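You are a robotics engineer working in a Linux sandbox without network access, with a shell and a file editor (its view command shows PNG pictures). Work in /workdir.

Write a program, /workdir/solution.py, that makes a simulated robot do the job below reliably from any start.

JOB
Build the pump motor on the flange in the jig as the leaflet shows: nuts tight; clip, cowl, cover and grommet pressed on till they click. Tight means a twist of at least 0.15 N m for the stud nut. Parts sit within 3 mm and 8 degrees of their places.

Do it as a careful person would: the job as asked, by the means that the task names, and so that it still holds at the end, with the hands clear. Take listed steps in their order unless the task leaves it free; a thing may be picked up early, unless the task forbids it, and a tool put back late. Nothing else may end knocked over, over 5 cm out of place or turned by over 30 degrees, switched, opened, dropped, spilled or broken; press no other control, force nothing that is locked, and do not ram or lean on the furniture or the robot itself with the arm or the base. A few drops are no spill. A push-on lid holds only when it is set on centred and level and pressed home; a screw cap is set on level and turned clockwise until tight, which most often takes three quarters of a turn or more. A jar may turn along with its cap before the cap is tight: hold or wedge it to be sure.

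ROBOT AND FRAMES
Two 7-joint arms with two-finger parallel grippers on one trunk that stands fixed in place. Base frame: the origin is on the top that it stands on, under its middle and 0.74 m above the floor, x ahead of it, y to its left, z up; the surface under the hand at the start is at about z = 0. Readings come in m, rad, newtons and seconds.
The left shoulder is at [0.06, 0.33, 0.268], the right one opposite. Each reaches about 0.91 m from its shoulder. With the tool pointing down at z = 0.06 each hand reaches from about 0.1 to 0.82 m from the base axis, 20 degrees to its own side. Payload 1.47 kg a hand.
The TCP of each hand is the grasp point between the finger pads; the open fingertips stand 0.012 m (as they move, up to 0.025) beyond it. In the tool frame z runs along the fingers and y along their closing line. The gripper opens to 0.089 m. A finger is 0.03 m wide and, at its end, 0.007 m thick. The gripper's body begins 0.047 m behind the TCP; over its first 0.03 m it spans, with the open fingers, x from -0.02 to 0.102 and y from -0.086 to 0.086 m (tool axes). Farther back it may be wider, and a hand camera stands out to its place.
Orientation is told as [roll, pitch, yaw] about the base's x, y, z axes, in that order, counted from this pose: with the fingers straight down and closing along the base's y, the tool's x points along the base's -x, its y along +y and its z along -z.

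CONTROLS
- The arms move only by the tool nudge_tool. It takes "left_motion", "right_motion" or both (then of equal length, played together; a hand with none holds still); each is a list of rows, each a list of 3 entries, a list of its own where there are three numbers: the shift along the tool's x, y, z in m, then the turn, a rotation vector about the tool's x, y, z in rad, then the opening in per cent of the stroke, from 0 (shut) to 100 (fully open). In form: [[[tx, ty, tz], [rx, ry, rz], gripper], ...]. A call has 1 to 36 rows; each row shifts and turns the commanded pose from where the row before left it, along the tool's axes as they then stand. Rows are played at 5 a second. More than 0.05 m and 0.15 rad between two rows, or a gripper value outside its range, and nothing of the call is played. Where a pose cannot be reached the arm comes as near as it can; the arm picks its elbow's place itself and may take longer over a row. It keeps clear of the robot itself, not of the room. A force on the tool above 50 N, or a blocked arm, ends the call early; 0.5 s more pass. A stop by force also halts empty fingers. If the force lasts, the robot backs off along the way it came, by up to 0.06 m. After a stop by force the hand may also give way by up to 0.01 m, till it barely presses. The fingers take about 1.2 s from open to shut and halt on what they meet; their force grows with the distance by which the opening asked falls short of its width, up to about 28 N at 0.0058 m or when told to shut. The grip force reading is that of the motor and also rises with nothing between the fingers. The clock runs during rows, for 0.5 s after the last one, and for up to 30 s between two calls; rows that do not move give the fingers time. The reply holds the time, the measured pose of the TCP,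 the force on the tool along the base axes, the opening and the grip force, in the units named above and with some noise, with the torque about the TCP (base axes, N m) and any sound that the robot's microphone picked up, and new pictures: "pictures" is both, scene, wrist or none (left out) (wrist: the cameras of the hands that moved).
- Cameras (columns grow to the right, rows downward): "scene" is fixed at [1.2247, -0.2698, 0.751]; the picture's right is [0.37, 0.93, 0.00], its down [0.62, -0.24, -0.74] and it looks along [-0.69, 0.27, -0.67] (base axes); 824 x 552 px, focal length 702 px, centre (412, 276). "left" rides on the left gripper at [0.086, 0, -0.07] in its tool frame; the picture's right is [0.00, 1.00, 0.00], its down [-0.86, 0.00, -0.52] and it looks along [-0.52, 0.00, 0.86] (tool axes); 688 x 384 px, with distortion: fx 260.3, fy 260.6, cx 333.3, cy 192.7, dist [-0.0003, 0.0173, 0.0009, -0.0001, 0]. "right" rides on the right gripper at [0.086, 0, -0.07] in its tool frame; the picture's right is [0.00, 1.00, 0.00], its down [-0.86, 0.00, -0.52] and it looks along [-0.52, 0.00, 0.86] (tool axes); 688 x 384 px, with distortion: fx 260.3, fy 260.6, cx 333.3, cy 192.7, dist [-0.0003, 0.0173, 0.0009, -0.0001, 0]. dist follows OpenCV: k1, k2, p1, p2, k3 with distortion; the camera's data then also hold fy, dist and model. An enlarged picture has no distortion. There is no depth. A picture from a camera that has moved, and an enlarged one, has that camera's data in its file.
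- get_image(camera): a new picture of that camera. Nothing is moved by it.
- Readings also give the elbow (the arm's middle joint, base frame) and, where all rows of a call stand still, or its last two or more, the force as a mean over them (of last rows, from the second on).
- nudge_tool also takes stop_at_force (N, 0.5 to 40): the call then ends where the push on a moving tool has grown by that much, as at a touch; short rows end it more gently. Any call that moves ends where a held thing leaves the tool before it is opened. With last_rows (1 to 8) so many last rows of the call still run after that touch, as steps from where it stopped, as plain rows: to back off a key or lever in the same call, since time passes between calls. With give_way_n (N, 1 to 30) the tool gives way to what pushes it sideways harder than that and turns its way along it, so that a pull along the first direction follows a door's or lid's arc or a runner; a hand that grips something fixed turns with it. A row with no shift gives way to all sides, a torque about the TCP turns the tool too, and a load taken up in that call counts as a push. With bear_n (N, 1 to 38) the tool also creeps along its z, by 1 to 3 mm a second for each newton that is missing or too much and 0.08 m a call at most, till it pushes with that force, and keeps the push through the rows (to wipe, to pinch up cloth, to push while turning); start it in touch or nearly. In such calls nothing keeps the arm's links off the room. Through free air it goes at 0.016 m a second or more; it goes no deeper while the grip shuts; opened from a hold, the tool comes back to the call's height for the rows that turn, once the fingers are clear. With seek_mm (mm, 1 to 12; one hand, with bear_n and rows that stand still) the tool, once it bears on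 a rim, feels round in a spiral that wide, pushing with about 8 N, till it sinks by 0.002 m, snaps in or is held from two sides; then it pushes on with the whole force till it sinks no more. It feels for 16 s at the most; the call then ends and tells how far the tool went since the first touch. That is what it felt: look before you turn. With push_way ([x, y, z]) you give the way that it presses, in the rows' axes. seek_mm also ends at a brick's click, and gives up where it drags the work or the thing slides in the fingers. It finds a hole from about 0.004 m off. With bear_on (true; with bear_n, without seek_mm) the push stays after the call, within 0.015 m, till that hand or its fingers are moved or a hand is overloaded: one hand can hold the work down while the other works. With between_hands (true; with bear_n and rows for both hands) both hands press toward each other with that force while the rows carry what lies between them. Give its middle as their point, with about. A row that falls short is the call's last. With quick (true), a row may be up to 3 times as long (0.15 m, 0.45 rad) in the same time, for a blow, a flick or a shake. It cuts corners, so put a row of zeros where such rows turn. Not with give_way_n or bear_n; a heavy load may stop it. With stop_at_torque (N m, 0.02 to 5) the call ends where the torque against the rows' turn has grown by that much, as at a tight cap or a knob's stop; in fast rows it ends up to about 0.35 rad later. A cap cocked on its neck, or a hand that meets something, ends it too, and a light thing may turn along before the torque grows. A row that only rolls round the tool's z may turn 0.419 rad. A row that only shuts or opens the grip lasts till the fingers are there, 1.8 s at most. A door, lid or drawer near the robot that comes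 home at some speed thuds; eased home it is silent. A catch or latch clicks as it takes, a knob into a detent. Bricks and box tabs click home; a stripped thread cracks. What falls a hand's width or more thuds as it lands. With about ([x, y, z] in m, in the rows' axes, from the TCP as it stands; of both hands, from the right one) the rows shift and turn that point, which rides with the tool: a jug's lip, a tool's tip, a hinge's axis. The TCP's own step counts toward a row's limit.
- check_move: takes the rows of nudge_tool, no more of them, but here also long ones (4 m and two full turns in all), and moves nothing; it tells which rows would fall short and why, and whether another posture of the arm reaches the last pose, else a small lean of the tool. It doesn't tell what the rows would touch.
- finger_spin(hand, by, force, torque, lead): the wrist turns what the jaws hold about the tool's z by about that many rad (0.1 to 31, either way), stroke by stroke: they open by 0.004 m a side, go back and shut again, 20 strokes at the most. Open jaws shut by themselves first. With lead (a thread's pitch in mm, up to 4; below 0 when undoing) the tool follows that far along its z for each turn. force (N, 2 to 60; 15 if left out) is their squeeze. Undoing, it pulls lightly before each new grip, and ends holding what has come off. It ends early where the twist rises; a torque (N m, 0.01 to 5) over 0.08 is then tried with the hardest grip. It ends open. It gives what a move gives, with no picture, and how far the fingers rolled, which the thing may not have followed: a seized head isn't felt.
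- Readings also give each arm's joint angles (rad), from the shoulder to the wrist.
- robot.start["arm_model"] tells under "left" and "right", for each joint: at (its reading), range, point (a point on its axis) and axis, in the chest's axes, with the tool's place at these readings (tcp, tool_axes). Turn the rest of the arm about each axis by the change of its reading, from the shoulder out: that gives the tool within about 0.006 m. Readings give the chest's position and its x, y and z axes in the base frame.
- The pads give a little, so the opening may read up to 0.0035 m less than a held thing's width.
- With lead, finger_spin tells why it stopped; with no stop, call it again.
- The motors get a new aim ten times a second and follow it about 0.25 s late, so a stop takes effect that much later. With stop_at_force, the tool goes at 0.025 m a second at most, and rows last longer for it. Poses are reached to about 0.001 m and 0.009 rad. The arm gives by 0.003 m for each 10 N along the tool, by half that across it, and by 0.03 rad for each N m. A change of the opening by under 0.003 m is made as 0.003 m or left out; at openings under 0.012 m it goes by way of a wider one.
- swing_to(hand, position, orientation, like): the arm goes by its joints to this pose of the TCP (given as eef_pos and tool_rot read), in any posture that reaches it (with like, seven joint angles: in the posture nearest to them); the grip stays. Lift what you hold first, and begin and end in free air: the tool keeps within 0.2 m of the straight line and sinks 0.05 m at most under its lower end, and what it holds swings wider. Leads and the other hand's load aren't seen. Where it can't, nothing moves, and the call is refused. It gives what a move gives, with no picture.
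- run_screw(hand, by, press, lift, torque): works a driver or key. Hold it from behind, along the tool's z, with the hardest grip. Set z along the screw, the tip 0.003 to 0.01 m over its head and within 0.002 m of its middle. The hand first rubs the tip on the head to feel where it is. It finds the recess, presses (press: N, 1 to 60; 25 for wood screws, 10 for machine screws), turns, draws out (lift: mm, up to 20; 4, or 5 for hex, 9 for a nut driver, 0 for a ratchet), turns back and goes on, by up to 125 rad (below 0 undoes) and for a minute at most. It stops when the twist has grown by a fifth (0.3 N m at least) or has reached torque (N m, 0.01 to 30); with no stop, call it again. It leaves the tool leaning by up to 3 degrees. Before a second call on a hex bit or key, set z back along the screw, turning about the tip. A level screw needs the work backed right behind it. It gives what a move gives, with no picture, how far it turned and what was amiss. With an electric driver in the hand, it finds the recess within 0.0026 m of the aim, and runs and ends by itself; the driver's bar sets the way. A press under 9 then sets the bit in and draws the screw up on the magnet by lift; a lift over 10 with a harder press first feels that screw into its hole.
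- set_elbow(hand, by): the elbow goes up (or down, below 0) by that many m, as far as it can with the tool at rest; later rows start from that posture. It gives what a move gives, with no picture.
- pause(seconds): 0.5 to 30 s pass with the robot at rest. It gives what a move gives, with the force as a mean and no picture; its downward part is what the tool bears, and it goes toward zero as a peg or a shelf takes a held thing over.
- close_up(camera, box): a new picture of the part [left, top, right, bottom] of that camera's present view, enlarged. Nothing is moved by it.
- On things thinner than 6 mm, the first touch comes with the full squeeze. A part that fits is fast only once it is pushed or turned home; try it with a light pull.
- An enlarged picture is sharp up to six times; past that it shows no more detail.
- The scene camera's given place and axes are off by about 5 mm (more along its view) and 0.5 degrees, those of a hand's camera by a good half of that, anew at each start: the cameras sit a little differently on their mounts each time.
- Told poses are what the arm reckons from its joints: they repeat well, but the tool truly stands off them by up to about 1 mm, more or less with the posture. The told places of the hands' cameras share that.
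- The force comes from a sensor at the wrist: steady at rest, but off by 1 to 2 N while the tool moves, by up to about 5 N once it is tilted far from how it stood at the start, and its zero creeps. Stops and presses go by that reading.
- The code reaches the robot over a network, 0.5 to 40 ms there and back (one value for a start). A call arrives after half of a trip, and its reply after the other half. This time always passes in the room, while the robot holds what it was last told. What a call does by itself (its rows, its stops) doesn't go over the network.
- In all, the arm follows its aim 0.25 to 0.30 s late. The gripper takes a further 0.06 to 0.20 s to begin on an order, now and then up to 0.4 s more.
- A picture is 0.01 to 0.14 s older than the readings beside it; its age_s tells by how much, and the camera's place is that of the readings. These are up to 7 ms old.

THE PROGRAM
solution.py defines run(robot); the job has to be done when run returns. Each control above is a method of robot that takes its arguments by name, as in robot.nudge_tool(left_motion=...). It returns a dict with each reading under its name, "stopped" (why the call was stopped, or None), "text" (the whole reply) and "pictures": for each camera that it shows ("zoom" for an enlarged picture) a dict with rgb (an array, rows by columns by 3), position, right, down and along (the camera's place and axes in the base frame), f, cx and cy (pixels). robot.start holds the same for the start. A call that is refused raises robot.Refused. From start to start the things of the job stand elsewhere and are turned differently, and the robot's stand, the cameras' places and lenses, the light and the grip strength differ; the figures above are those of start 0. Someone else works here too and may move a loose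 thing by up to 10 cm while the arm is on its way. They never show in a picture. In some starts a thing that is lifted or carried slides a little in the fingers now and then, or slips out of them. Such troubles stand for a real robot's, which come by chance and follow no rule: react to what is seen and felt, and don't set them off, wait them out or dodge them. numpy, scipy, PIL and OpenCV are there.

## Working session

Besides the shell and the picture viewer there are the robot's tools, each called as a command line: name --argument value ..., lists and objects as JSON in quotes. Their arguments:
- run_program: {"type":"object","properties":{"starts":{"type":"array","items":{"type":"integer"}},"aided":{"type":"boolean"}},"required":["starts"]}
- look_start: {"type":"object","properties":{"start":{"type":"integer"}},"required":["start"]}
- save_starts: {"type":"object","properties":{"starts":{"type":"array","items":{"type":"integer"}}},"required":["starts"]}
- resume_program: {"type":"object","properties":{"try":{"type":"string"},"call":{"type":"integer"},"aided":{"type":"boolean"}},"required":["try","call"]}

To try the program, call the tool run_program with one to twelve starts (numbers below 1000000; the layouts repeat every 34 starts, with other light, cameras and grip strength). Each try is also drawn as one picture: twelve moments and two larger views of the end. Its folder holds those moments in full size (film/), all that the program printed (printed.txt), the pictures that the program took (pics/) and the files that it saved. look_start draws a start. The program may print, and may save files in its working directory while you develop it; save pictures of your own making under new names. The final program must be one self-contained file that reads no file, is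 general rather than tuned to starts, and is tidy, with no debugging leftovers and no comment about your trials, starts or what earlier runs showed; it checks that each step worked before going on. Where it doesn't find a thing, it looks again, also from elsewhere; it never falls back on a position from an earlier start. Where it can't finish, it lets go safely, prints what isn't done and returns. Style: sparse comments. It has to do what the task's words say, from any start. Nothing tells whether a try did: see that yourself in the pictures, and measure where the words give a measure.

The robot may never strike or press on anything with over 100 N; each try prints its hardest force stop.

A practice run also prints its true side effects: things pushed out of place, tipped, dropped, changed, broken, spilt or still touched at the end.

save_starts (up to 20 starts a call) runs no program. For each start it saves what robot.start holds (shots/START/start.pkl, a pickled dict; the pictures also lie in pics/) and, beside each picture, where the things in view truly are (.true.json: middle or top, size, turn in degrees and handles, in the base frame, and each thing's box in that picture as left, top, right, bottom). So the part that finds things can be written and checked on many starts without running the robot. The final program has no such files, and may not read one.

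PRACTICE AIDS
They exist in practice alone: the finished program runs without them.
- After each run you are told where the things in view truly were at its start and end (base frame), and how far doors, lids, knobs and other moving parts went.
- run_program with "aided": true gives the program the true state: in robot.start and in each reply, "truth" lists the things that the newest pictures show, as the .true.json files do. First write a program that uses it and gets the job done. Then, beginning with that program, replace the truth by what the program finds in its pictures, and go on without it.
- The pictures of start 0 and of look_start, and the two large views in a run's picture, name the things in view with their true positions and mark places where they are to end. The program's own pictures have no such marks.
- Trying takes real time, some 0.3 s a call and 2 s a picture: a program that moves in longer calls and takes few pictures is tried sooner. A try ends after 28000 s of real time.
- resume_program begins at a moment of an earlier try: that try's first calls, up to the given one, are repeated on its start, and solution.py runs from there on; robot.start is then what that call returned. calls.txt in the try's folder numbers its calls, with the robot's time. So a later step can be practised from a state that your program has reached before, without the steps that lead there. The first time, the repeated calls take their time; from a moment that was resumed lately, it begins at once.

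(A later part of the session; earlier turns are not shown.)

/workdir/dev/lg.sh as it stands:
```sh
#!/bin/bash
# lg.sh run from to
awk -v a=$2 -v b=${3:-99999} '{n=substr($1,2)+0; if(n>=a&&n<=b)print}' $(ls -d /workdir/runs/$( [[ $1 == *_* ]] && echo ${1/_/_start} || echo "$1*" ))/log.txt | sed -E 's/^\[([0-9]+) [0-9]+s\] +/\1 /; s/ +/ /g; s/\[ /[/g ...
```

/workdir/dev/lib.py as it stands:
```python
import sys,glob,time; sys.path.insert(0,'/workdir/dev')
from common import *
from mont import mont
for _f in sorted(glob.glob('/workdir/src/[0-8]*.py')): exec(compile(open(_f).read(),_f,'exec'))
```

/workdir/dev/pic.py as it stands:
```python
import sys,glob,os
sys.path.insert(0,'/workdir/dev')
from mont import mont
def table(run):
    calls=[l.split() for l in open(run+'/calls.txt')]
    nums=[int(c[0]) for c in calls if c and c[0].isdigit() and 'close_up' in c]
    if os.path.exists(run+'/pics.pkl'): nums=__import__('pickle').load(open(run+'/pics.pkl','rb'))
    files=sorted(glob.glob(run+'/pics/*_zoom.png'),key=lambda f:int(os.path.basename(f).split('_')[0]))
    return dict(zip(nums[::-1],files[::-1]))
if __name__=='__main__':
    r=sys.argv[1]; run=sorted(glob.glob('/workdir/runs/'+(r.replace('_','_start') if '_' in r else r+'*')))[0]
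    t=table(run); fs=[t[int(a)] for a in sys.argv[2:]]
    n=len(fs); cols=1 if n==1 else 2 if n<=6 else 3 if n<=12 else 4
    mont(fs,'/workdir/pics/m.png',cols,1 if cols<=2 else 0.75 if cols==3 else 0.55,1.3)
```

run_program --starts '[3,12,5,7]' --aided false

```text
start 3: the program ran to its end; ended at 1416 s after 874 calls; force stops 0; side effects: none; picture: runs/028_start3/film.png
truly, at the start (base frame, m): motor bearing middle [0.449, -0.217, 0.004], turned 65.0 degrees; motor stator middle [0.535, -0.066, 0.03], turned -75.0 degrees; motor rotor middle [0.537, 0.18, 0.066], turned -38.0 degrees; motor bearing middle [0.756, -0.096, 0.004], turned -169.0 degrees; bearing spacer middle [0.571, -0.182, 0.004], turned -177.0 degrees; rear shield middle [0.246, -0.107, 0.01], turned -153.0 degrees; dust seal middle [0.476, -0.17, 0.004], turned -90.0 degrees; motor fan middle [0.33, 0.169, 0.006], turned 60.0 degrees; motor capacitor middle [0.371, -0.175, 0.019], turned 121.0 degrees; connector block middle [0.657, -0.104, 0.018], turned 41.0 degrees; stud nut middle [0.639, 0.016, 0.007], turned -153.0 degrees; stud nut middle [0.336, 0.064, 0.007], turned 94.0 degrees; stud nut middle [0.71, -0.014, 0.007], turned 112.0 degrees; fan clip middle [0.331, -0.234, 0.006], turned 57.0 degrees; motor cowl middle [0.041, -0.208, 0.023], turned -124.0 degrees; box cover middle [0.218, 0.122, 0.013], turned 173.0 degrees
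truly, at the end (base frame, m): motor bearing middle [0.4, -0.05, 0.046], turned 126.0 degrees; motor stator middle [0.4, -0.031, 0.072], turned 180.0 degrees; motor rotor middle [0.4, -0.051, 0.078], turned -73.0 degrees; motor bearing middle [0.4, -0.051, 0.1], turned -64.0 degrees; bearing spacer middle [0.4, -0.051, 0.108], turned -148.0 degrees; rear shield middle [0.4, -0.063, 0.106], turned 180.0 degrees; dust seal middle [0.4, -0.05, 0.12], turned -38.0 degrees; motor fan middle [0.4, -0.051, 0.13], turned 60.0 degrees; motor capacitor middle [0.409, 0.004, 0.082], turned 60.0 degrees; connector block middle [0.388, 0.005, 0.081], turned 178.0 degrees; stud nut middle [0.445, -0.05, 0.115], turned -159.0 degrees; stud nut middle [0.353, -0.05, 0.115], turned 146.0 degrees; stud nut middle [0.399, -0.096, 0.115], turned 144.0 degrees; fan clip middle [0.4, -0.051, 0.143], turned 42.0 degrees; motor cowl middle [0.4, -0.051, 0.131], turned -64.0 degrees; box cover middle [0.4, 0.004, 0.099], turned 180.0 degrees
[84 109s] survey []
[89 117s] TROUBLE the bearing is not where it was
[98 131s] examine bearing [ 511.72 -235.91    5.21] score 0.5 [ 510.8  -236.04    3.98] lean 0.13 bottom -0.05
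[131 177s]   pressed bearing 45.32 -> 42.32 of 42 force 28.9 []
[163 252s]   pressed stator 42.53 -> 41.83 of 42 force 8.3 []
[182 279s] TROUBLE the rotor slipped out of the right hand
[190 292s] examine rotor [399.71 -50.05  88.31] score 0.18 [400.32 -51.35  97.7 ] lean 0.22 bottom 31.68
[199 313s] examine rotor [445.22 108.17  12.24] score 0.5 [472.15  71.3   66.44] lean 0.09 bottom 0.43
[231 371s]   pressed rotor 11.86 -> 11.76 of 12 force 7.9 []
[263 431s]   pressed bearing 96.04 -> 95.94 of 96 force 8.4 []
[296 487s]   pressed spacer 104.42 -> 104.22 of 104 force 9.4 []
[336 570s]   pressed shield 101.93 -> 96.03 of 96 force 28.3 []
[497 2056s] TROUBLE the seal slipped out of the right hand
[504 2069s] examine seal [399.44 -49.99 130.05] score 0.07 [394.38 -49.69 132.55] lean 93.19 bottom 122.34
[515 2089s] examine seal [339.05 -77.61  29.69] score 0.21 [330.27 -73.42  28.34] lean 86.91 bottom 18.14
[522 2103s] examine seal [ 266.99 -207.05   16.89] score 0.16 [ 267.89 -214.12    9.54] lean 5.21 bottom 4.65
[531 2121s] examine seal [ 465.8  -139.81    6.41] score 0.81 [ 466.07 -139.67    4.3 ] lean 179.86 bottom 0.27
[582 2255s]   pressed seal 117.45 -> 116.55 of 116 force 20.9 []
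[616 2324s]   pressed fan 124.03 -> 123.83 of 124 force 9.7 []
[653 2410s]   pressed clip 137.78 -> 136.28 of 136.7 force 17.3 ['snap']
[662 2428s] TROUBLE the left arm cannot swing there
[692 2488s]   pressed cowl 109.12 -> 107.82 of 108 force 16.6 ['snap']
[725 2555s]   pressed connector 61.61 -> 61.51 of 63 force 9.9 []
[760 2647s]   pressed capacitor 64.16 -> 63.76 of 63 force 20.9 []
[830 2866s]   pressed cover 86.45 -> 86.35 of 86 force 7.3 ['snap']
[871 2969s]   pressed grommet 108.12 -> 106.42 of 106 force 21.4 ['snap']
The pump motor is built.
[874 2980s] END 1415.5

start 12: the program ran to its end; ended at 2502 s after 740 calls; force stops 0; side effects: none; picture: runs/028_start12/film.png
truly, at the start (base frame, m): motor bearing middle [0.752, -0.113, 0.004], turned -180.0 degrees; motor stator middle [0.837, 0.015, 0.03], turned -8.0 degrees; motor rotor middle [0.6, -0.136, 0.066], turned -121.0 degrees; motor bearing middle [0.435, 0.187, 0.004], turned -97.0 degrees; bearing spacer middle [0.725, -0.2, 0.004], turned 166.0 degrees; rear shield middle [0.267, -0.123, 0.01], turned -4.0 degrees; dust seal middle [0.647, 0.015, 0.004], turned -14.0 degrees; motor fan middle [0.467, 0.099, 0.006], turned 120.0 degrees; motor capacitor middle [0.619, -0.063, 0.019], turned 11.0 degrees; connector block middle [0.5, -0.125, 0.018], turned 172.0 degrees; stud nut middle [0.504, -0.065, 0.007], turned 116.0 degrees; stud nut middle [0.398, -0.208, 0.007], turned 79.0 degrees; stud nut middle [0.519, -0.001, 0.007], turned 101.0 degrees; fan clip middle [0.029, -0.234, 0.006], turned -100.0 degrees; motor cowl middle [0.25, 0.01, 0.023], turned 1.0 degrees; box cover middle [0.321, 0.141, 0.013], turned -10.0 degrees
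truly, at the end (base frame, m): motor bearing middle [0.752, -0.113, 0.004], turned -180.0 degrees; motor stator middle [0.837, 0.015, 0.03], turned -8.0 degrees; motor rotor middle [0.6, -0.136, 0.066], turned -121.0 degrees; motor bearing middle [0.4, -0.05, 0.046], turned -97.0 degrees; bearing spacer middle [0.725, -0.2, 0.004], turned 166.0 degrees; rear shield middle [0.267, -0.123, 0.01], turned -4.0 degrees; dust seal middle [0.647, 0.015, 0.004], turned -14.0 degrees; motor fan middle [0.467, 0.099, 0.006], turned 120.0 degrees; motor capacitor middle [0.619, -0.063, 0.019], turned 11.0 degrees; connector block middle [0.5, -0.125, 0.018], turned 172.0 degrees; stud nut middle [0.504, -0.065, 0.007], turned 116.0 degrees; stud nut middle [0.398, -0.208, 0.007], turned 79.0 degrees; stud nut middle [0.519, -0.001, 0.007], turned 101.0 degrees; fan clip middle [0.029, -0.234, 0.006], turned -100.0 degrees; motor cowl middle [0.25, 0.01, 0.023], turned 1.0 degrees; box cover middle [0.321, 0.141, 0.013], turned -10.0 degrees
.93] score 0.25 [840.11  15.8   28.56] lean 0.69 bottom -1.87
[418 1976s] shift stator left tilt 44.69 62 49.5
[420 1996s] TROUBLE the stator is not where it was
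[436 2078s] examine stator [825.5   15.28  39.93] score 0.22 [839.63  16.15  28.94] lean 0.13 bottom -1.17
[451 2173s] examine stator [809.04  40.88  43.92] score 0.22 [840.69  15.83  27.81] lean 0.96 bottom -2.79
[505 2442s] examine stator [825.46  15.28  39.89] score 0.22 [839.53  16.15  28.65] lean 0.45 bottom -1.7
[527 2564s] examine stator [811.68  38.79  47.96] score 0.27 [839.87  16.52  29.49] lean 0.88 bottom -1.34
[527 2568s] shift stator left tilt 44.69 62 49.5
[530 2592s] TROUBLE the stator is not where it was
[547 2674s] examine stator [825.51  15.24  39.93] score 0.22 [838.55  15.88  28.27] lean 0.55 bottom -2.08
[560 2768s] examine stator [811.71  38.73  48.03] score 0.21 [833.34  17.86  29.07] lean 0.53 bottom -1.36
[616 3037s] examine stator [825.45  15.25  39.86] score 0.21 [833.47  17.85  28.42] lean 0.41 bottom -1.93
[638 3144s] examine stator [808.91  40.88  43.75] score 0.28 [840.16  16.25  29.21] lean 0.36 bottom -1.13
[638 3147s] shift stator left tilt 44.69 62 49.5
[641 3165s] TROUBLE the stator is not where it was
[658 3243s] examine stator [825.46  15.28  39.89] score 0.2 [839.56  15.94  27.62] lean 0.51 bottom -2.79
[672 3338s] examine stator [811.71  38.74  48.02] score 0.26 [839.72  16.32  29.93] lean 0.55 bottom -0.59
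[672 3341s] shift stator left tilt 44.69 62 49.5
[675 3365s] TROUBLE the stator is not where it was
[690 3444s] examine stator [825.51  15.22  39.93] score 0.22 [840.15  16.67  29.51] lean 2.1 bottom -2.33
[703 3540s] examine stator [811.71  38.73  48.02] score 0.23 [833.83  17.83  28.82] lean 0.22 bottom -1.3
[703 3543s] shift stator right tilt 44.69 45 14
[708 3570s] TROUBLE the stator is not where it was
[721 3629s] examine stator [813.58   1.57  36.29] score 0.24 [839.97  15.16  28.3 ] lean 0.44 bottom -1.93
[721 3632s] shift stator right tilt 44.69 62 49.5
[724 3653s] TROUBLE the stator is not where it was
[736 3718s] examine stator [819.16  10.66  43.13] score 0.27 [838.63  15.26  30.36] lean 0.29 bottom 0.13
[736 3720s] shift stator right tilt 44.69 62 49.5
[739 3744s] TROUBLE the stator is not where it was
Stopped: the stator is not where it was. Not done: stator, rotor, upper bearing, spacer, shield, first nut, second nut, tightening of the first nut, third nut, seal, fan, clip, cowl, connector, capacitor, cover, grommet.
[740 3746s] END 2502.1

start 5: the program ran to its end; ended at 1877 s after 580 calls; force stops 0; side effects: none; picture: runs/028_start5/film.png
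truly, at the start (base frame, m): motor bearing middle [0.54, 0.167, 0.004], turned 164.0 degrees; motor stator middle [0.831, -0.289, 0.03], turned 56.0 degrees; motor rotor middle [0.4, 0.071, 0.066], turned 9.0 degrees; motor bearing middle [0.616, -0.025, 0.004], turned 148.0 degrees; bearing spacer middle [0.693, -0.007, 0.004], turned 40.0 degrees; rear shield middle [0.349, -0.043, 0.01], turned 44.0 degrees; dust seal middle [0.785, -0.133, 0.004], turned 152.0 degrees; motor fan middle [0.144, -0.061, 0.006], turned -4.0 degrees; motor capacitor middle [0.8, 0.046, 0.019], turned 17.0 degrees; connector block middle [0.628, 0.078, 0.018], turned 144.0 degrees; stud nut middle [0.225, -0.062, 0.007], turned -8.0 degrees; stud nut middle [0.35, 0.161, 0.007], turned -3.0 degrees; stud nut middle [0.704, 0.087, 0.007], turned -15.0 degrees; fan clip middle [0.523, 0.09, 0.006], turned -6.0 degrees; motor cowl middle [0.552, -0.172, 0.023], turned -58.0 degrees; box cover middle [0.44, 0.237, 0.013], turned 65.0 degrees
truly, at the end (base frame, m): motor bearing middle [0.5, -0.05, 0.046], turned 164.0 degrees; motor stator middle [0.831, -0.289, 0.03], turned 56.0 degrees; motor rotor middle [0.4, 0.071, 0.066], turned 9.0 degrees; motor bearing middle [0.3, 0.074, 0.004], turned -152.0 degrees; bearing spacer middle [0.693, -0.007, 0.004], turned 40.0 degrees; rear shield middle [0.349, -0.043, 0.01], turned 44.0 degrees; dust seal middle [0.785, -0.133, 0.004], turned 152.0 degrees; motor fan middle [0.144, -0.061, 0.006], turned -4.0 degrees; motor capacitor middle [0.8, 0.046, 0.019], turned 17.0 degrees; connector block middle [0.628, 0.078, 0.018], turned 144.0 degrees; stud nut middle [0.225, -0.062, 0.007], turned -8.0 degrees; stud nut middle [0.35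, 0.161, 0.007], turned -3.0 degrees; stud nut middle [0.704, 0.087, 0.007], turned -15.0 degrees; fan clip middle [0.523, 0.09, 0.006], turned -6.0 degrees; motor cowl middle [0.552, -0.172, 0.023], turned -58.0 degrees; box cover middle [0.44, 0.237, 0.013], turned 65.0 degrees
0s] examine stator [ 838.98 -269.98   41.91] score 0.18 [ 828.29 -290.42   30.43] lean 0.06 bottom 0.39
[421 1908s] examine stator [ 801.71 -265.45   36.59] score 0.23 [ 827.28 -289.56   29.39] lean 0.52 bottom -1.1
[433 1991s] examine stator [ 806.27 -277.3    50.22] score 0.24 [ 828.49 -290.45   29.55] lean 0.26 bottom -0.63
[433 1994s] shift stator right tilt 44.69 45 16
[437 2020s] TROUBLE the stator is not where it was
[448 2071s] examine stator [ 838.98 -269.98   41.91] score 0.23 [ 831.07 -284.76   29.3 ] lean 0.12 bottom -0.8
[448 2076s] shift stator right tilt 15.0 62 48
[451 2097s] TROUBLE the stator is not where it was
[461 2143s] examine stator [ 828.32 -289.25   27.19] score 0.21 [ 827.98 -290.64   29.64] lean 0.11 bottom -0.47
[471 2202s] examine stator [ 838.98 -269.98   41.91] score 0.2 [ 827.46 -290.94   30.19] lean 0.12 bottom 0.1
[481 2267s] examine stator [ 798.2  -263.18   32.  ] score 0.24 [ 827.24 -291.16   28.47] lean 0.32 bottom -1.75
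[481 2270s] shift stator right tilt 44.69 45 16
[485 2296s] TROUBLE the stator is not where it was
[497 2343s] examine stator [ 838.98 -269.98   41.91] score 0.25 [ 828.06 -290.61   29.91] lean 0.08 bottom -0.13
[497 2346s] shift stator right tilt 44.69 45 16
[501 2370s] TROUBLE the stator is not where it was
[512 2418s] examine stator [ 838.98 -269.98   41.91] score 0.23 [ 828.28 -290.08   29.59] lean 0.41 bottom -0.76
[523 2485s] examine stator [ 799.53 -272.5    37.59] score 0.24 [ 826.68 -290.86   28.03] lean 0.47 bottom -2.37
[523 2489s] shift stator right tilt 44.69 45 16
[527 2512s] TROUBLE the stator is not where it was
[539 2564s] examine stator [ 838.98 -269.98   41.91] score 0.21 [ 828.51 -290.6    30.37] lean 0.08 bottom 0.32
[550 2632s] examine stator [ 799.49 -272.56   37.57] score 0.23 [ 826.79 -290.87   28.01] lean 0.3 bottom -2.27
[550 2635s] shift stator right tilt 44.69 45 16
[554 2661s] TROUBLE the stator is not where it was
[566 2714s] examine stator [ 838.98 -269.98   41.91] score 0.18 [ 828.2  -290.41   30.39] lean 0.13 bottom 0.28
[574 2778s] examine stator [ 806.32 -277.34   50.33] score 0.28 [ 828.42 -290.3    30.83] lean 0.18 bottom 0.74
[574 2781s] shift stator right tilt 44.69 45 16
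[578 2806s] TROUBLE the stator is not where it was
Stopped: the stator is not where it was. Not done: stator, rotor, upper bearing, spacer, shield, first nut, second nut, tightening of the first nut, third nut, seal, fan, clip, cowl, connector, capacitor, cover, grommet.
[580 2810s] END 1876.5

start 7: the program ran to its end; ended at 785 s after 308 calls; force stops 0; side effects: none; picture: runs/028_start7/film.png
truly, at the start (base frame, m): motor bearing middle [0.564, -0.097, 0.004], turned -50.0 degrees; motor stator middle [0.266, 0.114, 0.03], turned 147.0 degrees; motor rotor middle [0.33, 0.002, 0.066], turned 148.0 degrees; motor bearing middle [0.383, -0.21, 0.004], turned -131.0 degrees; bearing spacer middle [0.397, -0.11, 0.004], turned -79.0 degrees; rear shield middle [0.712, 0.169, 0.01], turned 29.0 degrees; dust seal middle [0.116, -0.022, 0.004], turned -141.0 degrees; motor fan middle [0.722, -0.054, 0.006], turned -158.0 degrees; motor capacitor middle [0.285, -0.12, 0.019], turned -18.0 degrees; connector block middle [0.408, -0.017, 0.018], turned 117.0 degrees; stud nut middle [0.37, -0.063, 0.007], turned -165.0 degrees; stud nut middle [0.587, 0.081, 0.007], turned 82.0 degrees; stud nut middle [0.611, 0.135, 0.007], turned -120.0 degrees; fan clip middle [0.617, -0.143, 0.006], turned -176.0 degrees; motor cowl middle [0.847, 0.274, 0.023], turned -176.0 degrees; box cover middle [0.852, -0.072, 0.013], turned 130.0 degrees
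truly, at the end (base frame, m): motor bearing middle [0.5, 0.05, 0.046], turned -19.0 degrees; motor stator middle [0.266, 0.114, 0.03], turned 147.0 degrees; motor rotor middle [0.33, 0.002, 0.066], turned 148.0 degrees; motor bearing middle [0.383, -0.21, 0.004], turned -131.0 degrees; bearing spacer middle [0.397, -0.11, 0.004], turned -79.0 degrees; rear shield middle [0.712, 0.169, 0.01], turned 29.0 degrees; dust seal middle [0.116, -0.022, 0.004], turned -141.0 degrees; motor fan middle [0.722, -0.054, 0.006], turned -158.0 degrees; motor capacitor middle [0.285, -0.12, 0.019], turned -18.0 degrees; connector block middle [0.408, -0.017, 0.018], turned 117.0 degrees; stud nut middle [0.37, -0.063, 0.007], turned -165.0 degrees; stud nut middle [0.587, 0.081, 0.007], turned 82.0 degrees; stud nut middle [0.611, 0.135, 0.007], turned -120.0 degrees; fan clip middle [0.617, -0.143, 0.006], turned -176.0 degrees; motor cowl middle [0.847, 0.274, 0.023], turned -176.0 degrees; box cover middle [0.852, -0.072, 0.013], turned 130.0 degrees
[69 90s] survey []
[102 134s]   pressed bearing 45.44 -> 42.54 of 42 force 26.8 []
[109 149s] TROUBLE the stator is not where it was
[120 191s] examine stator [271.97 118.34  27.41] score 0.25 [263.75 114.58  30.04] lean 0.07 bottom -0.01
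[123 210s] TROUBLE the stator is not where it was
[132 256s] examine stator [267.99 116.45  32.  ] score 0.27 [263.38 115.09  30.24] lean 0.4 bottom -0.08
[136 278s] TROUBLE the stator is not where it was
[146 327s] examine stator [268.11 116.38  32.  ] score 0.29 [263.25 115.09  30.23] lean 0.06 bottom 0.19
[150 349s] TROUBLE the stator is not where it was
[160 400s] examine stator [268.16 116.34  32.  ] score 0.3 [263.54 114.94  29.85] lean 0.21 bottom -0.31
[164 424s] TROUBLE the stator is not where it was
[173 478s] examine stator [268.09 116.38  32.  ] score 0.28 [263.67 115.01  30.14] lean 0.15 bottom 0.02
[177 503s] TROUBLE the stator is not where it was
[186 551s] examine stator [268.05 116.38  32.  ] score 0.26 [269.31 111.04  30.1 ] lean 0.25 bottom -0.07
[190 573s] TROUBLE the stator is not where it was
[207 679s] examine stator [278.77 108.97  44.46] score 0.28 [269.18 110.92  30.14] lean 0.09 bottom 0.06
[210 704s] TROUBLE the stator is not where it was
[227 811s] examine stator [278.77 108.97  44.46] score 0.29 [263.37 114.72  29.88] lean 0.09 bottom -0.21
[230 836s] TROUBLE the stator is not where it was
[240 882s] examine stator [268.1  116.43  32.  ] score 0.3 [264.44 114.72  30.21] lean 0.3 bottom 0.0
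[244 904s] TROUBLE the stator is not where it was
[255 953s] examine stator [270.95 112.8   28.07] score 0.26 [263.63 114.83  30.19] lean 0.37 bottom -0.04
[259 970s] TROUBLE the stator is not where it was
[270 1015s] examine stator [270.91 112.81  28.08] score 0.27 [263.58 114.54  29.58] lean 0.62 bottom -0.74
[274 1039s] TROUBLE the stator is not where it was
[283 1083s] examine stator [268.02 116.44  32.  ] score 0.29 [269.2  111.23  30.27] lean 0.09 bottom 0.2
[287 1109s] TROUBLE the stator is not where it was
[304 1209s] examine stator [278.77 108.97  44.46] score 0.31 [269.02 111.07  30.08] lean 0.17 bottom -0.03
[307 1234s] TROUBLE the stator is not where it was
Stopped: the stator is not where it was. Not done: stator, rotor, upper bearing, spacer, shield, first nut, second nut, tightening of the first nut, third nut, seal, fan, clip, cowl, connector, capacitor, cover, grommet.
[308 1236s] END 784.5
```

```bash
cd /workdir; for r in 028_7 028_5 028_12 028_3; do echo == $r; W=170 dev/lg.sh $r 0 2000 | grep "confirm stator" | head -8; done; for r in 023_1 023_3 023_5 023_7; do echo == $r; W=170 dev/lg.sh $r 0 2000 | grep "confirm stator" | head -8; done; python3 dev/ov.py 028_7 109 123 136 150
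```

```text
== 028_7
41 confirm stator [0.51 0.51] [255.54 98.25 0.13] moved [-1.23 0.46 0.13]
109 confirm stator [0.32 0.32] [256.31 98.01 0.02] moved [0.77 -0.24 -0.12]
123 confirm stator [0.27 0.27] [256.49 97.62 -0.02] moved [0.2 -0.05 -0.02]
136 confirm stator [0.24 0.24] [256.38 97.87 -0.02] moved [-0.1 0.08 -0.02]
150 confirm stator [0.25 0.25] [256.31 97.96 0.01] moved [0.02 0.03 0.01]
164 confirm stator [0.26 0.27] [256.29 97.75 -0.01] moved [-0.13 -0.06 -0.01]
177 confirm stator [0.26 0.26] [256.43 97.85 -0.03] moved [0.06 -0.23 -0.03]
190 confirm stator [0.17 0.17] [256.34 97.72 -0.05] moved [-0.08 0.01 -0.05]
== 028_5
60 confirm stator [0.35 0.35] [816.74 -278.19 0.] moved [0.95 0.83 0.]
126 confirm stator [0.32 0.32] [814.77 -277.28 -0.02] moved [-1.98 0.91 -0.02]
142 confirm stator [0.15 0.15] [814.51 -277.01 -0.05] moved [-0.63 0.13 -0.05]
236 confirm stator [0.17 0.17] [814.3 -277.1 -0.1] moved [-0.81 0.47 -0.1]
325 confirm stator [0.29 0.29] [815.25 -277.41 0.19] moved [0.14 0.34 0.19]
362 confirm stator [0.16 0.16] [814.82 -276.7 -0.11] moved [-0.04 1.28 -0.11]
383 confirm stator [0.09 0.17] [814.66 -277.79 0.02] moved [-0.29 -0.26 0.02]
398 confirm stator [0.16 0.17] [814.75 -277.26 -0.02] moved [0.33 0.44 -0.02]
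== 028_12
52 confirm stator [0.35 0.36] [835.59 33.41 -0.03] moved [0.47 -0.19 -0.03]
112 confirm stator [0.13 0.19] [839.43 33.65 -0.19] moved [3.84 0.24 -0.16]
146 confirm stator [0.22 0.22] [839.54 34.02 0.] moved [-0.57 -1.32 0.]
181 confirm stator [0.2 0.2] [839.36 34.04 -0.02] moved [-1.14 -0.63 -0.02]
292 confirm stator [0.18 0.18] [838.64 33.69 -0.21] moved [-2.25 -1. -0.21]
330 confirm stator [0.12 0.12] [839.03 33.59 -0.23] moved [-1.33 -1.04 -0.23]
385 confirm stator [0.19 0.19] [839.57 33.86 -0.01] moved [-0.69 -1.52 -0.01]
403 confirm stator [0.18 0.18] [839.65 33.73 -0.01] moved [-2.01 -2.49 -0.01]
== 028_3
41 confirm stator [0.24 0.25] [551.62 -60.41 0.06] moved [0.09 -2.34 0.06]
56 confirm stator [0.5 0.5] [553.52 -60.05 -0.04] moved [0.5 -0.63 -0.04]
136 confirm stator [0.38 0.38] [553.22 -60.29 0.03] moved [-0.3 -0.24 0.07]
138 confirm stator [0.38 0.38] [552.92 -60.5 0.19] moved [-0.3 -0.2 0.16]
== 023_1
68 confirm stator [0.46 0.45] [846.93 29.5 -0.04] moved [-1.43 0.34 -0.04]
== 023_3
46 confirm stator [0.35 0.22] [553.4 -60.3 0.03] moved [3.68 0.41 0.03]
138 confirm stator [0.37 0.36] [552.95 -60.29 0.] moved [-0.44 0.01 -0.02]
140 confirm stator [0.41 0.41] [552.92 -60.48 0.1] moved [-0.04 -0.19 0.1]
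== 023_5
== 023_7
43 confirm stator [0.52 0.52] [255.88 98.64 0.08] moved [-1.37 -0.71 0.08]
133 confirm stator [0.34 0.34] [256.31 98.08 -0.05] moved [0.43 -0.56 -0.14]
135 confirm stator [0.37 0.37] [256.12 98.1 -0.18] moved [-0.19 0.02 -0.13]
```

View /workdir/pics/m.png

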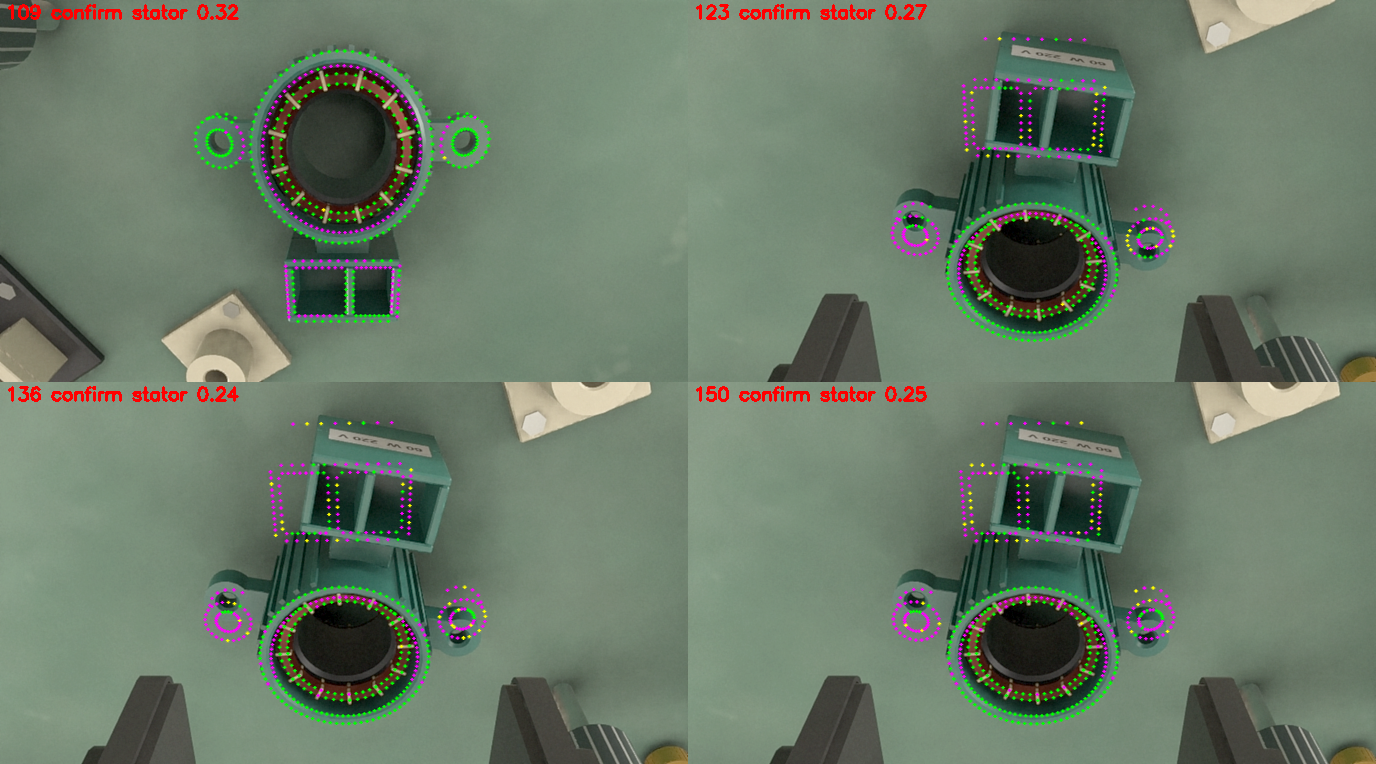

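```bash
cd /workdir && ls && wc -l src/*.py && cat src/10_geom.py src/20_shapes.py
```

```text
dev
pics
runs
shots
solution.py
src
start0
    18 src/05_dev.py
   235 src/10_geom.py
   157 src/20_shapes.py
   134 src/30_arm.py
   308 src/40_views.py
    86 src/45_edges.py
    73 src/47_lying.py
   268 src/50_hand.py
   311 src/60_cell.py
   201 src/70_grips.py
   517 src/80_job.py
    23 src/90_run.py
  2331 total
import re
from contextlib import contextmanager, suppress
from dataclasses import dataclass, replace
from functools import cached_property, lru_cache

import cv2
import numpy as np
from scipy.spatial.transform import Rotation

MM = 0.001
DOWN = np.diag([-1.0, 1.0, -1.0])
UP = np.array([0.0, 0.0, 1.0])
ALL_ROUND = np.arange(24) * np.pi / 12


# ---------------------------------------------------------------- geometry

def turn(vector):
    return cv2.Rodrigues(np.array(vector, float))[0]


def turn_vector(matrix):
    return Rotation.from_matrix(matrix).as_rotvec()


def frame(place=(0, 0, 0), axes=None):
    pose = np.eye(4)
    pose[:3, 3] = place
    if axes is not None:
        pose[:3, :3] = axes
    return pose


def level(x=0.0, y=0.0, z=0.0, yaw=0.0):
    return frame((x, y, z), turn((0, 0, yaw)))


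def inverse(pose):
    return frame(-pose[:3, :3].T @ pose[:3, 3], pose[:3, :3].T)


def carry(pose, points):
    return np.asarray(points) @ pose[:3, :3].T + pose[:3, 3]


def shifted(pose, by):
    return frame(pose[:3, 3] + by, pose[:3, :3])


def stepped(pose, step):
    """The pose shifted along and turned about its own axes."""
    return pose @ frame(step[:3], turn(step[3:]))


def yaw_of(pose):
    return np.arctan2(pose[1, 0] - pose[0, 1], pose[0, 0] + pose[1, 1])


def lean_of(pose):
    return np.arccos(np.clip(pose[2, 2], -1, 1))


def wrap(angle, period=2 * np.pi):
    return (angle + period / 2) % period - period / 2


def norm(vectors):
    return np.linalg.norm(vectors, axis=-1)


def unit(vectors):
    return vectors / np.maximum(norm(vectors), 1e-12)[..., None]


def grid(*axes):
    return np.stack(np.meshgrid(*axes, indexing="ij"), -1).reshape(-1, len(axes))


def first(items):
    return items[0]


class Shape:
    """Tubes and boxes with the edges that show on them; sizes are given in mm."""

    def __init__(self):
        self.tubes, self.boxes, self.drums = [], [], []
        self.points, self.tangents = np.zeros((0, 3)), np.zeros((0, 3))

    def tube(self, outer, inner, low, high, colour=None, at=(0, 0)):
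        self.tubes.append((np.array([*at, outer, inner, low, high]) * MM, colour))
        return self

    def box(self, x, y, z, colour=None):
        self.boxes.append((np.sort(np.array([x, y, z]).T, axis=0) * MM, colour))
        return self

    def edge(self, points, tangents):
        self.points = np.vstack([self.points, points * MM])
        self.tangents = np.vstack([self.tangents, np.broadcast_to(tangents, points.shape)])
        return self

    def ring(self, radius, z, at=(0, 0), count=48):
        a = (np.arange(count) + 0.5) * 2 * np.pi / count
        points = np.c_[at[0] + radius * np.cos(a), at[1] + radius * np.sin(a), np.full(count, z)]
        return self.edge(points, np.c_[-np.sin(a), np.cos(a), 0 * a])

    def line(self, a, b, count=12):
        a, b = np.array(a, float), np.array(b, float)
        return self.edge(a + np.outer(np.linspace(0.08, 0.92, count), b - a), unit(b - a))

    def rectangle(self, x, y, z, count=12):
        corners = [(x[0], y[0], z), (x[1], y[0], z), (x[1], y[1], z), (x[0], y[1], z)]
        for i in range(4):
            self.line(corners[i - 1], corners[i], count)
        return self

    def drum(self, radius, low, high, at=(0, 0), count=8):
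        """A cylinder whose two outlines move with the viewpoint."""
        self.drums.append((np.array(at) * MM, radius * MM, np.linspace(low, high, count + 2)[1:-1] * MM))
        return self

    @cached_property
    def hull(self):
        """Points on the rims and corners of all solids."""
        rims = [np.c_[x + r * np.cos(ALL_ROUND), y + r * np.sin(ALL_ROUND), np.full(24, z)]
                for (x, y, r, _, low, high), _ in self.tubes for z in (low, high)]
        return np.vstack(rims + [grid(*box.T) for box, _ in self.boxes])

    @cached_property
    def extent(self):
        return np.array([self.hull.min(0), self.hull.max(0)])

    @cached_property
    def radius(self):
        """How far the shape stands out from its own z axis."""
        return norm(self.hull[:, :2]).max()

    @cached_property
    def size(self):
        """The radius of a ball round the middle that holds the shape."""
        return norm(self.hull - self.extent.mean(0)).max()

    @property
    def height(self):
        return self.extent[1, 2]

    @cached_property
    def colours(self):
        return [colour for _, colour in self.tubes + self.boxes]

    def edges(self, eye):
        points, tangents = [self.points], [self.tangents]
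        for at, radius, heights in self.drums:
            way = eye[:2] - at
            spread = np.arccos(min(1.0, radius / max(norm(way), 1e-9)))
            for a in np.arctan2(way[1], way[0]) + np.array([spread, -spread]):
                foot = at + radius * np.array([np.cos(a), np.sin(a)])
                points.append(np.c_[np.tile(foot, (len(heights), 1)), heights])
                tangents.append(np.tile(UP, (len(heights), 1)))
        return np.vstack(points), np.vstack(tangents)

    def cast(self, eye, ways, slack=0.0):
        """For rays eye + t * way: t of the first hit on each solid, made smaller by slack."""
        ways = np.where(np.abs(ways) < 1e-12, 1e-12, ways)
        hits = []
        for (x, y, outer, inner, low, high), _ in self.tubes:
            ends = (np.array([[low + slack], [high - slack]]) - eye[2]) / ways[:, 2]
            off = eye[:2] - (x, y)
            square = (ways[:, :2] ** 2).sum(1)
            middle = -(ways[:, :2] @ off) / square
            miss = off @ off - middle ** 2 * square
            half = np.sqrt(np.maximum((outer - slack) ** 2 - miss, 0) / square)
            near, far = np.maximum(ends.min(0), middle - half), np.minimum(ends.max(0), middle + half)
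            if inner:
                half = np.sqrt(np.maximum((inner + slack) ** 2 - miss, 0) / square)
                near = np.where(np.abs(near - middle) < half, middle + half, near)
            hits.append(np.where((near < far) & (far > 0), near, np.inf))
        for corners, _ in self.boxes:
            a, b = (corners[0] + slack - eye) / ways, (corners[1] - slack - eye) / ways
            near, far = np.minimum(a, b).max(1), np.maximum(a, b).min(1)
            hits.append(np.where((near < far) & (far > 0), near, np.inf))
        return np.array(hits).reshape(-1, len(ways))

    def hides(self, pose, eye, points, slack):
        back = inverse(pose)
        eye = carry(back, eye)
        return (self.cast(eye, carry(back, points) - eye, slack) < 1).any(0)

    def distance(self, points):
        """Distance of points, in the shape's own frame, from its solids."""
        best = np.full(points.shape[:-1], np.inf)
        for (x, y, outer, inner, low, high), _ in self.tubes:
            r = np.hypot(points[..., 0] - x, points[..., 1] - y)
            across = np.maximum(r - outer, inner - r) if inner else r - outer
            along = np.maximum(low - points[..., 2], points[..., 2] - high)
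            gap = np.hypot(np.maximum(across, 0), np.maximum(along, 0)) + np.minimum(np.maximum(across, along), 0)
            best = np.minimum(best, gap)
        for corners, _ in self.boxes:
            out = np.maximum(corners[0] - points, points - corners[1])
            best = np.minimum(best, norm(np.maximum(out, 0)) + np.minimum(out.max(-1), 0))
        return best


class Thing:
    def __init__(self, name, pose, shape=None):
        self.name, self.pose, self.shape = name, pose, shape or SHAPES[name]

    @property
    def place(self):
        return self.pose[:3, 3]

    @property
    def middle(self):
        return carry(self.pose, self.shape.extent.mean(0))

    @property
    def top(self):
        return carry(self.pose, self.shape.hull)[:, 2].max()

    @property
    def bottom(self):
        return carry(self.pose, self.shape.hull)[:, 2].min()

    @property
    def size(self):
        return self.shape.size

    @property
    def stands(self):
        """Whether it stands upright on the bench."""
        return lean_of(self.pose) < 0.02 and abs(self.place[2]) < 0.004

    def distance(self, points):
        return self.shape.distance(carry(inverse(self.pose), points))
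# ---------------------------------------------------------------- the things, each on its own foot

FLANGE = 42
STUDS = ((46, 0), (-46, 0), (0, 46))
BOX_Y = -54.8


def ring_shape(outer, mouth, low, high, colour):
    shape = Shape().tube(outer, mouth - 0.8, low, high, colour).drum(outer, low, high)
    return shape.ring(outer, high).ring(mouth, high, count=32).ring(outer, low)


def nut_shape():
    shape = ring_shape(11.1, 4.13, 3.8, 14, "brass").tube(7, 3.3, 0, 4, "brass")
    return shape.ring(7.06, 0, count=32).ring(4.2, 0, count=24)


def jig_shape():
    shape = Shape().box((-75, 75), (-75, 75), (0, 6), "plate").rectangle((-75, 75), (-75, 75), 0)
    shape.box((-55, 55), (-55, 55), (34, FLANGE), "steel").rectangle((-55, 55), (-55, 55), FLANGE - 0.2, 24)
    shape.tube(26.5, 23.4, FLANGE, 46, "steel").tube(16.9, 13.4, FLANGE, 46, "steel")
    for a in (-1, 1):
        for b in (-1, 1):
            shape.box((a * 34, a * 63), (b * 34, b * 63), (6, 41), "beige")
            shape.line((a * 63.1, b * 35, 40.8), (a * 63.1, b * 62, 40.8), 6)
            shape.line((a * 35, b * 63.1, 40.8), (a * 62, b * 63.1, 40.8), 6)
    for at in STUDS:
        shape.tube(3, 0, FLANGE, 123.4, None, at).drum(2.8, 50, 104, at, 12).ring(2, 123.4, at, 12)
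    return shape


def bearing_shape():
    shape = Shape().tube(13, 10.7, 0, 8, "steel").tube(10.7, 7.25, 0, 8, "orange").tube(7.25, 5, 0, 8, "steel")
    shape.tube(12, 6, 0, 7.5).drum(13, 0.7, 7.3)
    return shape.ring(10.71, 8).ring(7.26, 8).ring(12.5, 8).ring(5.83, 8, count=32).ring(13, 0.4, count=32)


def stator_shape():
    shape = Shape().tube(30, 26.1, 0, 60, "teal").ring(30.05, 60, count=80).ring(26.14, 60, count=80)
    shape.tube(31, 26.1, 3, 56, "teal").ring(30.05, 0).tube(26.1, 17, 10, 48, "black")
    shape.tube(23.7, 20.8, 48, 53.8, "copper").ring(20.84, 53.8).ring(23.7, 53.8)
    shape.box((-11, 11), (-42, -29), (4, 38), "teal").box((-22.5, 22.5), (-68, -41.6), (0, 20), "teal")
    for x in ((-22.5, -20), (1.3, 4.2), (20, 22.5)):
        shape.box(x, (-68, -41.6), (0, 48), "teal")
    for y in ((-68, -65.4), (-44.2, -41.6)):
        shape.box((-22.5, 22.5), y, (0, 48), "teal")
    shape.rectangle((-22.5, 22.5), (-68, -41.4), 47.8).rectangle((-22.5, 22.5), (-68, -41.6), 0, 8)
    shape.rectangle((-20, 1.3), (-65.35, -44.2), 47.9, 8).rectangle((4.2, 20), (-65.35, -44.2), 47.9, 8)
    for a in (-1, 1):
        at = (a * 46, 0)
        shape.tube(9, 3.6, 24, 34, "teal", at).box((a * 29, a * 41), (-7, 7), (24, 34), "teal")
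        shape.ring(9, 33.9, at, 24).ring(9, 24.1, at, 16).ring(4.67, 33.9, at, 24)
    return shape


def rotor_shape():
    shape = Shape().tube(4.8, 0, 0, 132, "steel").tube(16, 0, 42, 76, "ribbed").tube(14.8, 0, 76, 78.2, "steel")
    shape.tube(7, 0, 37, 81, "steel").drum(4.78, 2, 36).drum(4.78, 84, 130, count=14).drum(16.2, 42, 76, count=12)
    shape.ring(7, 37, count=24).ring(4.8, 1, count=24)
    return shape.ring(16, 42).ring(15, 78.2).ring(7, 81, count=24).ring(3.8, 132, count=24).ring(4.8, 131, count=24)


def shield_shape():
    shape = Shape().tube(26, 5.7, 6, 20, "steel").tube(27.2, 5.7, 6, 18, "steel").tube(30, 5.7, 6, 12, "steel")
    shape.tube(17, 13.4, 0, 6, "steel").ring(17, 0).ring(14.5, 0).tube(25.6, 23.5, 3, 6, "steel").ring(25.6, 3).ring(23.5, 3)
    shape.ring(30.05, 12, count=64).ring(26.03, 20, count=80).ring(5.68, 20, count=32).ring(27.25, 18)
    shape.box((29, 41), (-7, 7), (6, 12), "steel").box((-41, -29), (-7, 7), (6, 12), "steel")
    shape.box((-7, 7), (29, 41), (6, 12), "steel")
    for at in STUDS:
        shape.tube(9, 3.6, 6, 12, "steel", at).ring(9.03, 12, at, 32).ring(4.6, 12, at, 24).ring(9.03, 6.2, at, 16)
        shape.ring(4.76, 6, at, 24)
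    return shape


def fan_shape():
    shape = Shape().tube(24.5, 5, 0, 2, "white").tube(9, 5, 0, 12, "white").tube(24, 5, 0, 11, "white")
    return shape.ring(9.05, 12, count=64).ring(6.1, 12).ring(24.5, 2, count=80).ring(24.5, 0, count=80).ring(6, 0)


def cowl_shape():
    shape = Shape().tube(30, 0, 0, 43, "black").tube(28, 0, 0, 46, "black").drum(30, 0, 43, count=16)
    return shape.ring(30, 0, count=80).ring(30, 43, count=64).ring(28, 46, count=80)


def capacitor_shape():
    shape = Shape().tube(10, 0, 0, 37, "white").tube(10.25, 0, 25.8, 31.9, "blue").tube(8.5, 0, 0, 37.4, "black")
    shape.drum(10.1, 2, 36).ring(8.57, 37.3).ring(10.2, 36.9).ring(10.1, 1.2)
    return shape.ring(10.25, 25.8).ring(10.25, 31.9)


def connector_shape():
    shape = Shape().box((-6.5, 6.5), (-9.5, 9.5), (0.3, 35.7), "green")
    shape.rectangle((-7, 7), (-10, 10), 1.1, 10).rectangle((-7, 7), (-10, 10), 34.9, 8).rectangle((-5.9, 5.9), (-8.9, 8.9), 36, 8)
    for a in (-1, 1):
        corners = [(3 * np.cos(b), a * 4.95 + 3 * np.sin(b), 37.55) for b in ALL_ROUND[::4]]
        for i in range(6):
            shape.line(corners[i - 1], corners[i], 3)
        for x, y in ((7, 8.9), (5.9, 10), (7, -8.9), (5.9, -10)):
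            shape.line((a * x, y, 1), (a * x, y, 35), 8)
        shape.tube(2.6, 0, 35, 37.55, "steel", (0, a * 4.95))
    return shape


def cover_shape():
    shape = Shape().box((-25.6, 25.6), (-16.5, 16.5), (0, 19), "black").tube(8.4, 4.9, 19, 25, "black")
    shape.rectangle((-25.4, 25.4), (-16.2, 16.2), 18.9, 20).rectangle((-25.6, 25.6), (-16.6, 16.6), 0, 20)
    for a in (-1, 1):
        shape.line((a * 25.6, -16.5, 0), (a * 25.6, -16.5, 19), 5).line((a * 25.6, 16.5, 0), (a * 25.6, 16.5, 19), 5)
    return shape.ring(8.4, 24.8, count=32).ring(5.7, 24.8, count=32)


def cap_shape(radius, low, shoulder, crown, high, colour):
    shape = Shape().tube(radius, 0, low, shoulder, colour).tube(crown, 0, low, high, colour)
    return shape.drum(radius, low, shoulder).ring(radius, shoulder).ring(crown, high).ring(radius, low)


def holder_shape(plate, thick, radius, bore, high):
    x, y = (-plate[0] / 2, plate[0] / 2), (-plate[1] / 2, plate[1] / 2)
    shape = Shape().box(x, y, (0, thick), "beige").tube(radius, bore, 0, high, "beige")
    return shape.rectangle(x, y, thick).ring(radius, high).ring(bore, high, count=24)


SHAPES = {
    "jig": jig_shape(),
    "stator": stator_shape(),
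    "cowl": cowl_shape(),
    "shield": shield_shape(),
    "rotor": rotor_shape(),
    "stand": holder_shape((48, 48), 7, 14, 5.4, 34),
    "fan": fan_shape(),
    "cover": cover_shape(),
    "socket": holder_shape((44, 32), 2, 9, 4.5, 8.2),
    "capacitor": capacitor_shape(),
    "connector": connector_shape(),
    "bearing": bearing_shape(),
    "nut": nut_shape(),
    "clip": cap_shape(9, 0, 11, 8.1, 12, "red").ring(5.95, 0, count=32),
    "seal": ring_shape(10, 5.85, 0, 8, "black"),
    "spacer": ring_shape(9, 5.9, 0, 8, "brass"),
    "grommet": cap_shape(9, 5, 13, 6.1, 16.2, "grey").tube(4.6, 0, 0, 6, "grey").ring(3.8, 0, count=24).drum(4.6, 1, 5, count=4),
}
COUNTS = dict.fromkeys(SHAPES, 1) | {"bearing": 2, "nut": 3}
EITHER_WAY_UP = ("bearing", "spacer", "seal")
PERIODS = {"jig": np.pi / 2, "stator": 2 * np.pi, "shield": 2 * np.pi,
           "stand": np.pi / 2, "socket": np.pi, "cover": np.pi, "connector": np.pi}


def mast():
    foot = Shape().tube(52, 0, 0, 95).box((-122, 79), (-30, 30), (95, 125)).tube(42, 0, 95, 135, at=(-82, 0))
    return [Thing("mast", frame(), foot),
            Thing("mast", frame((-0.004, 0, 0.1), turn((0, -0.255, 0))), Shape().tube(26, 0, 0, 900))]


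def leaflet(pose):
    sheet, foot = Shape().box((-222, 222), (-2, 8), (0, 305)), Shape().box((-222, 222), (0, 190), (0, 4))
    return [Thing("leaflet", pose @ frame(axes=turn((-0.51, 0, 0))), sheet),
            Thing("leaflet", pose, foot.box((-200, 200), (100, 190), (0, 160)))]
```

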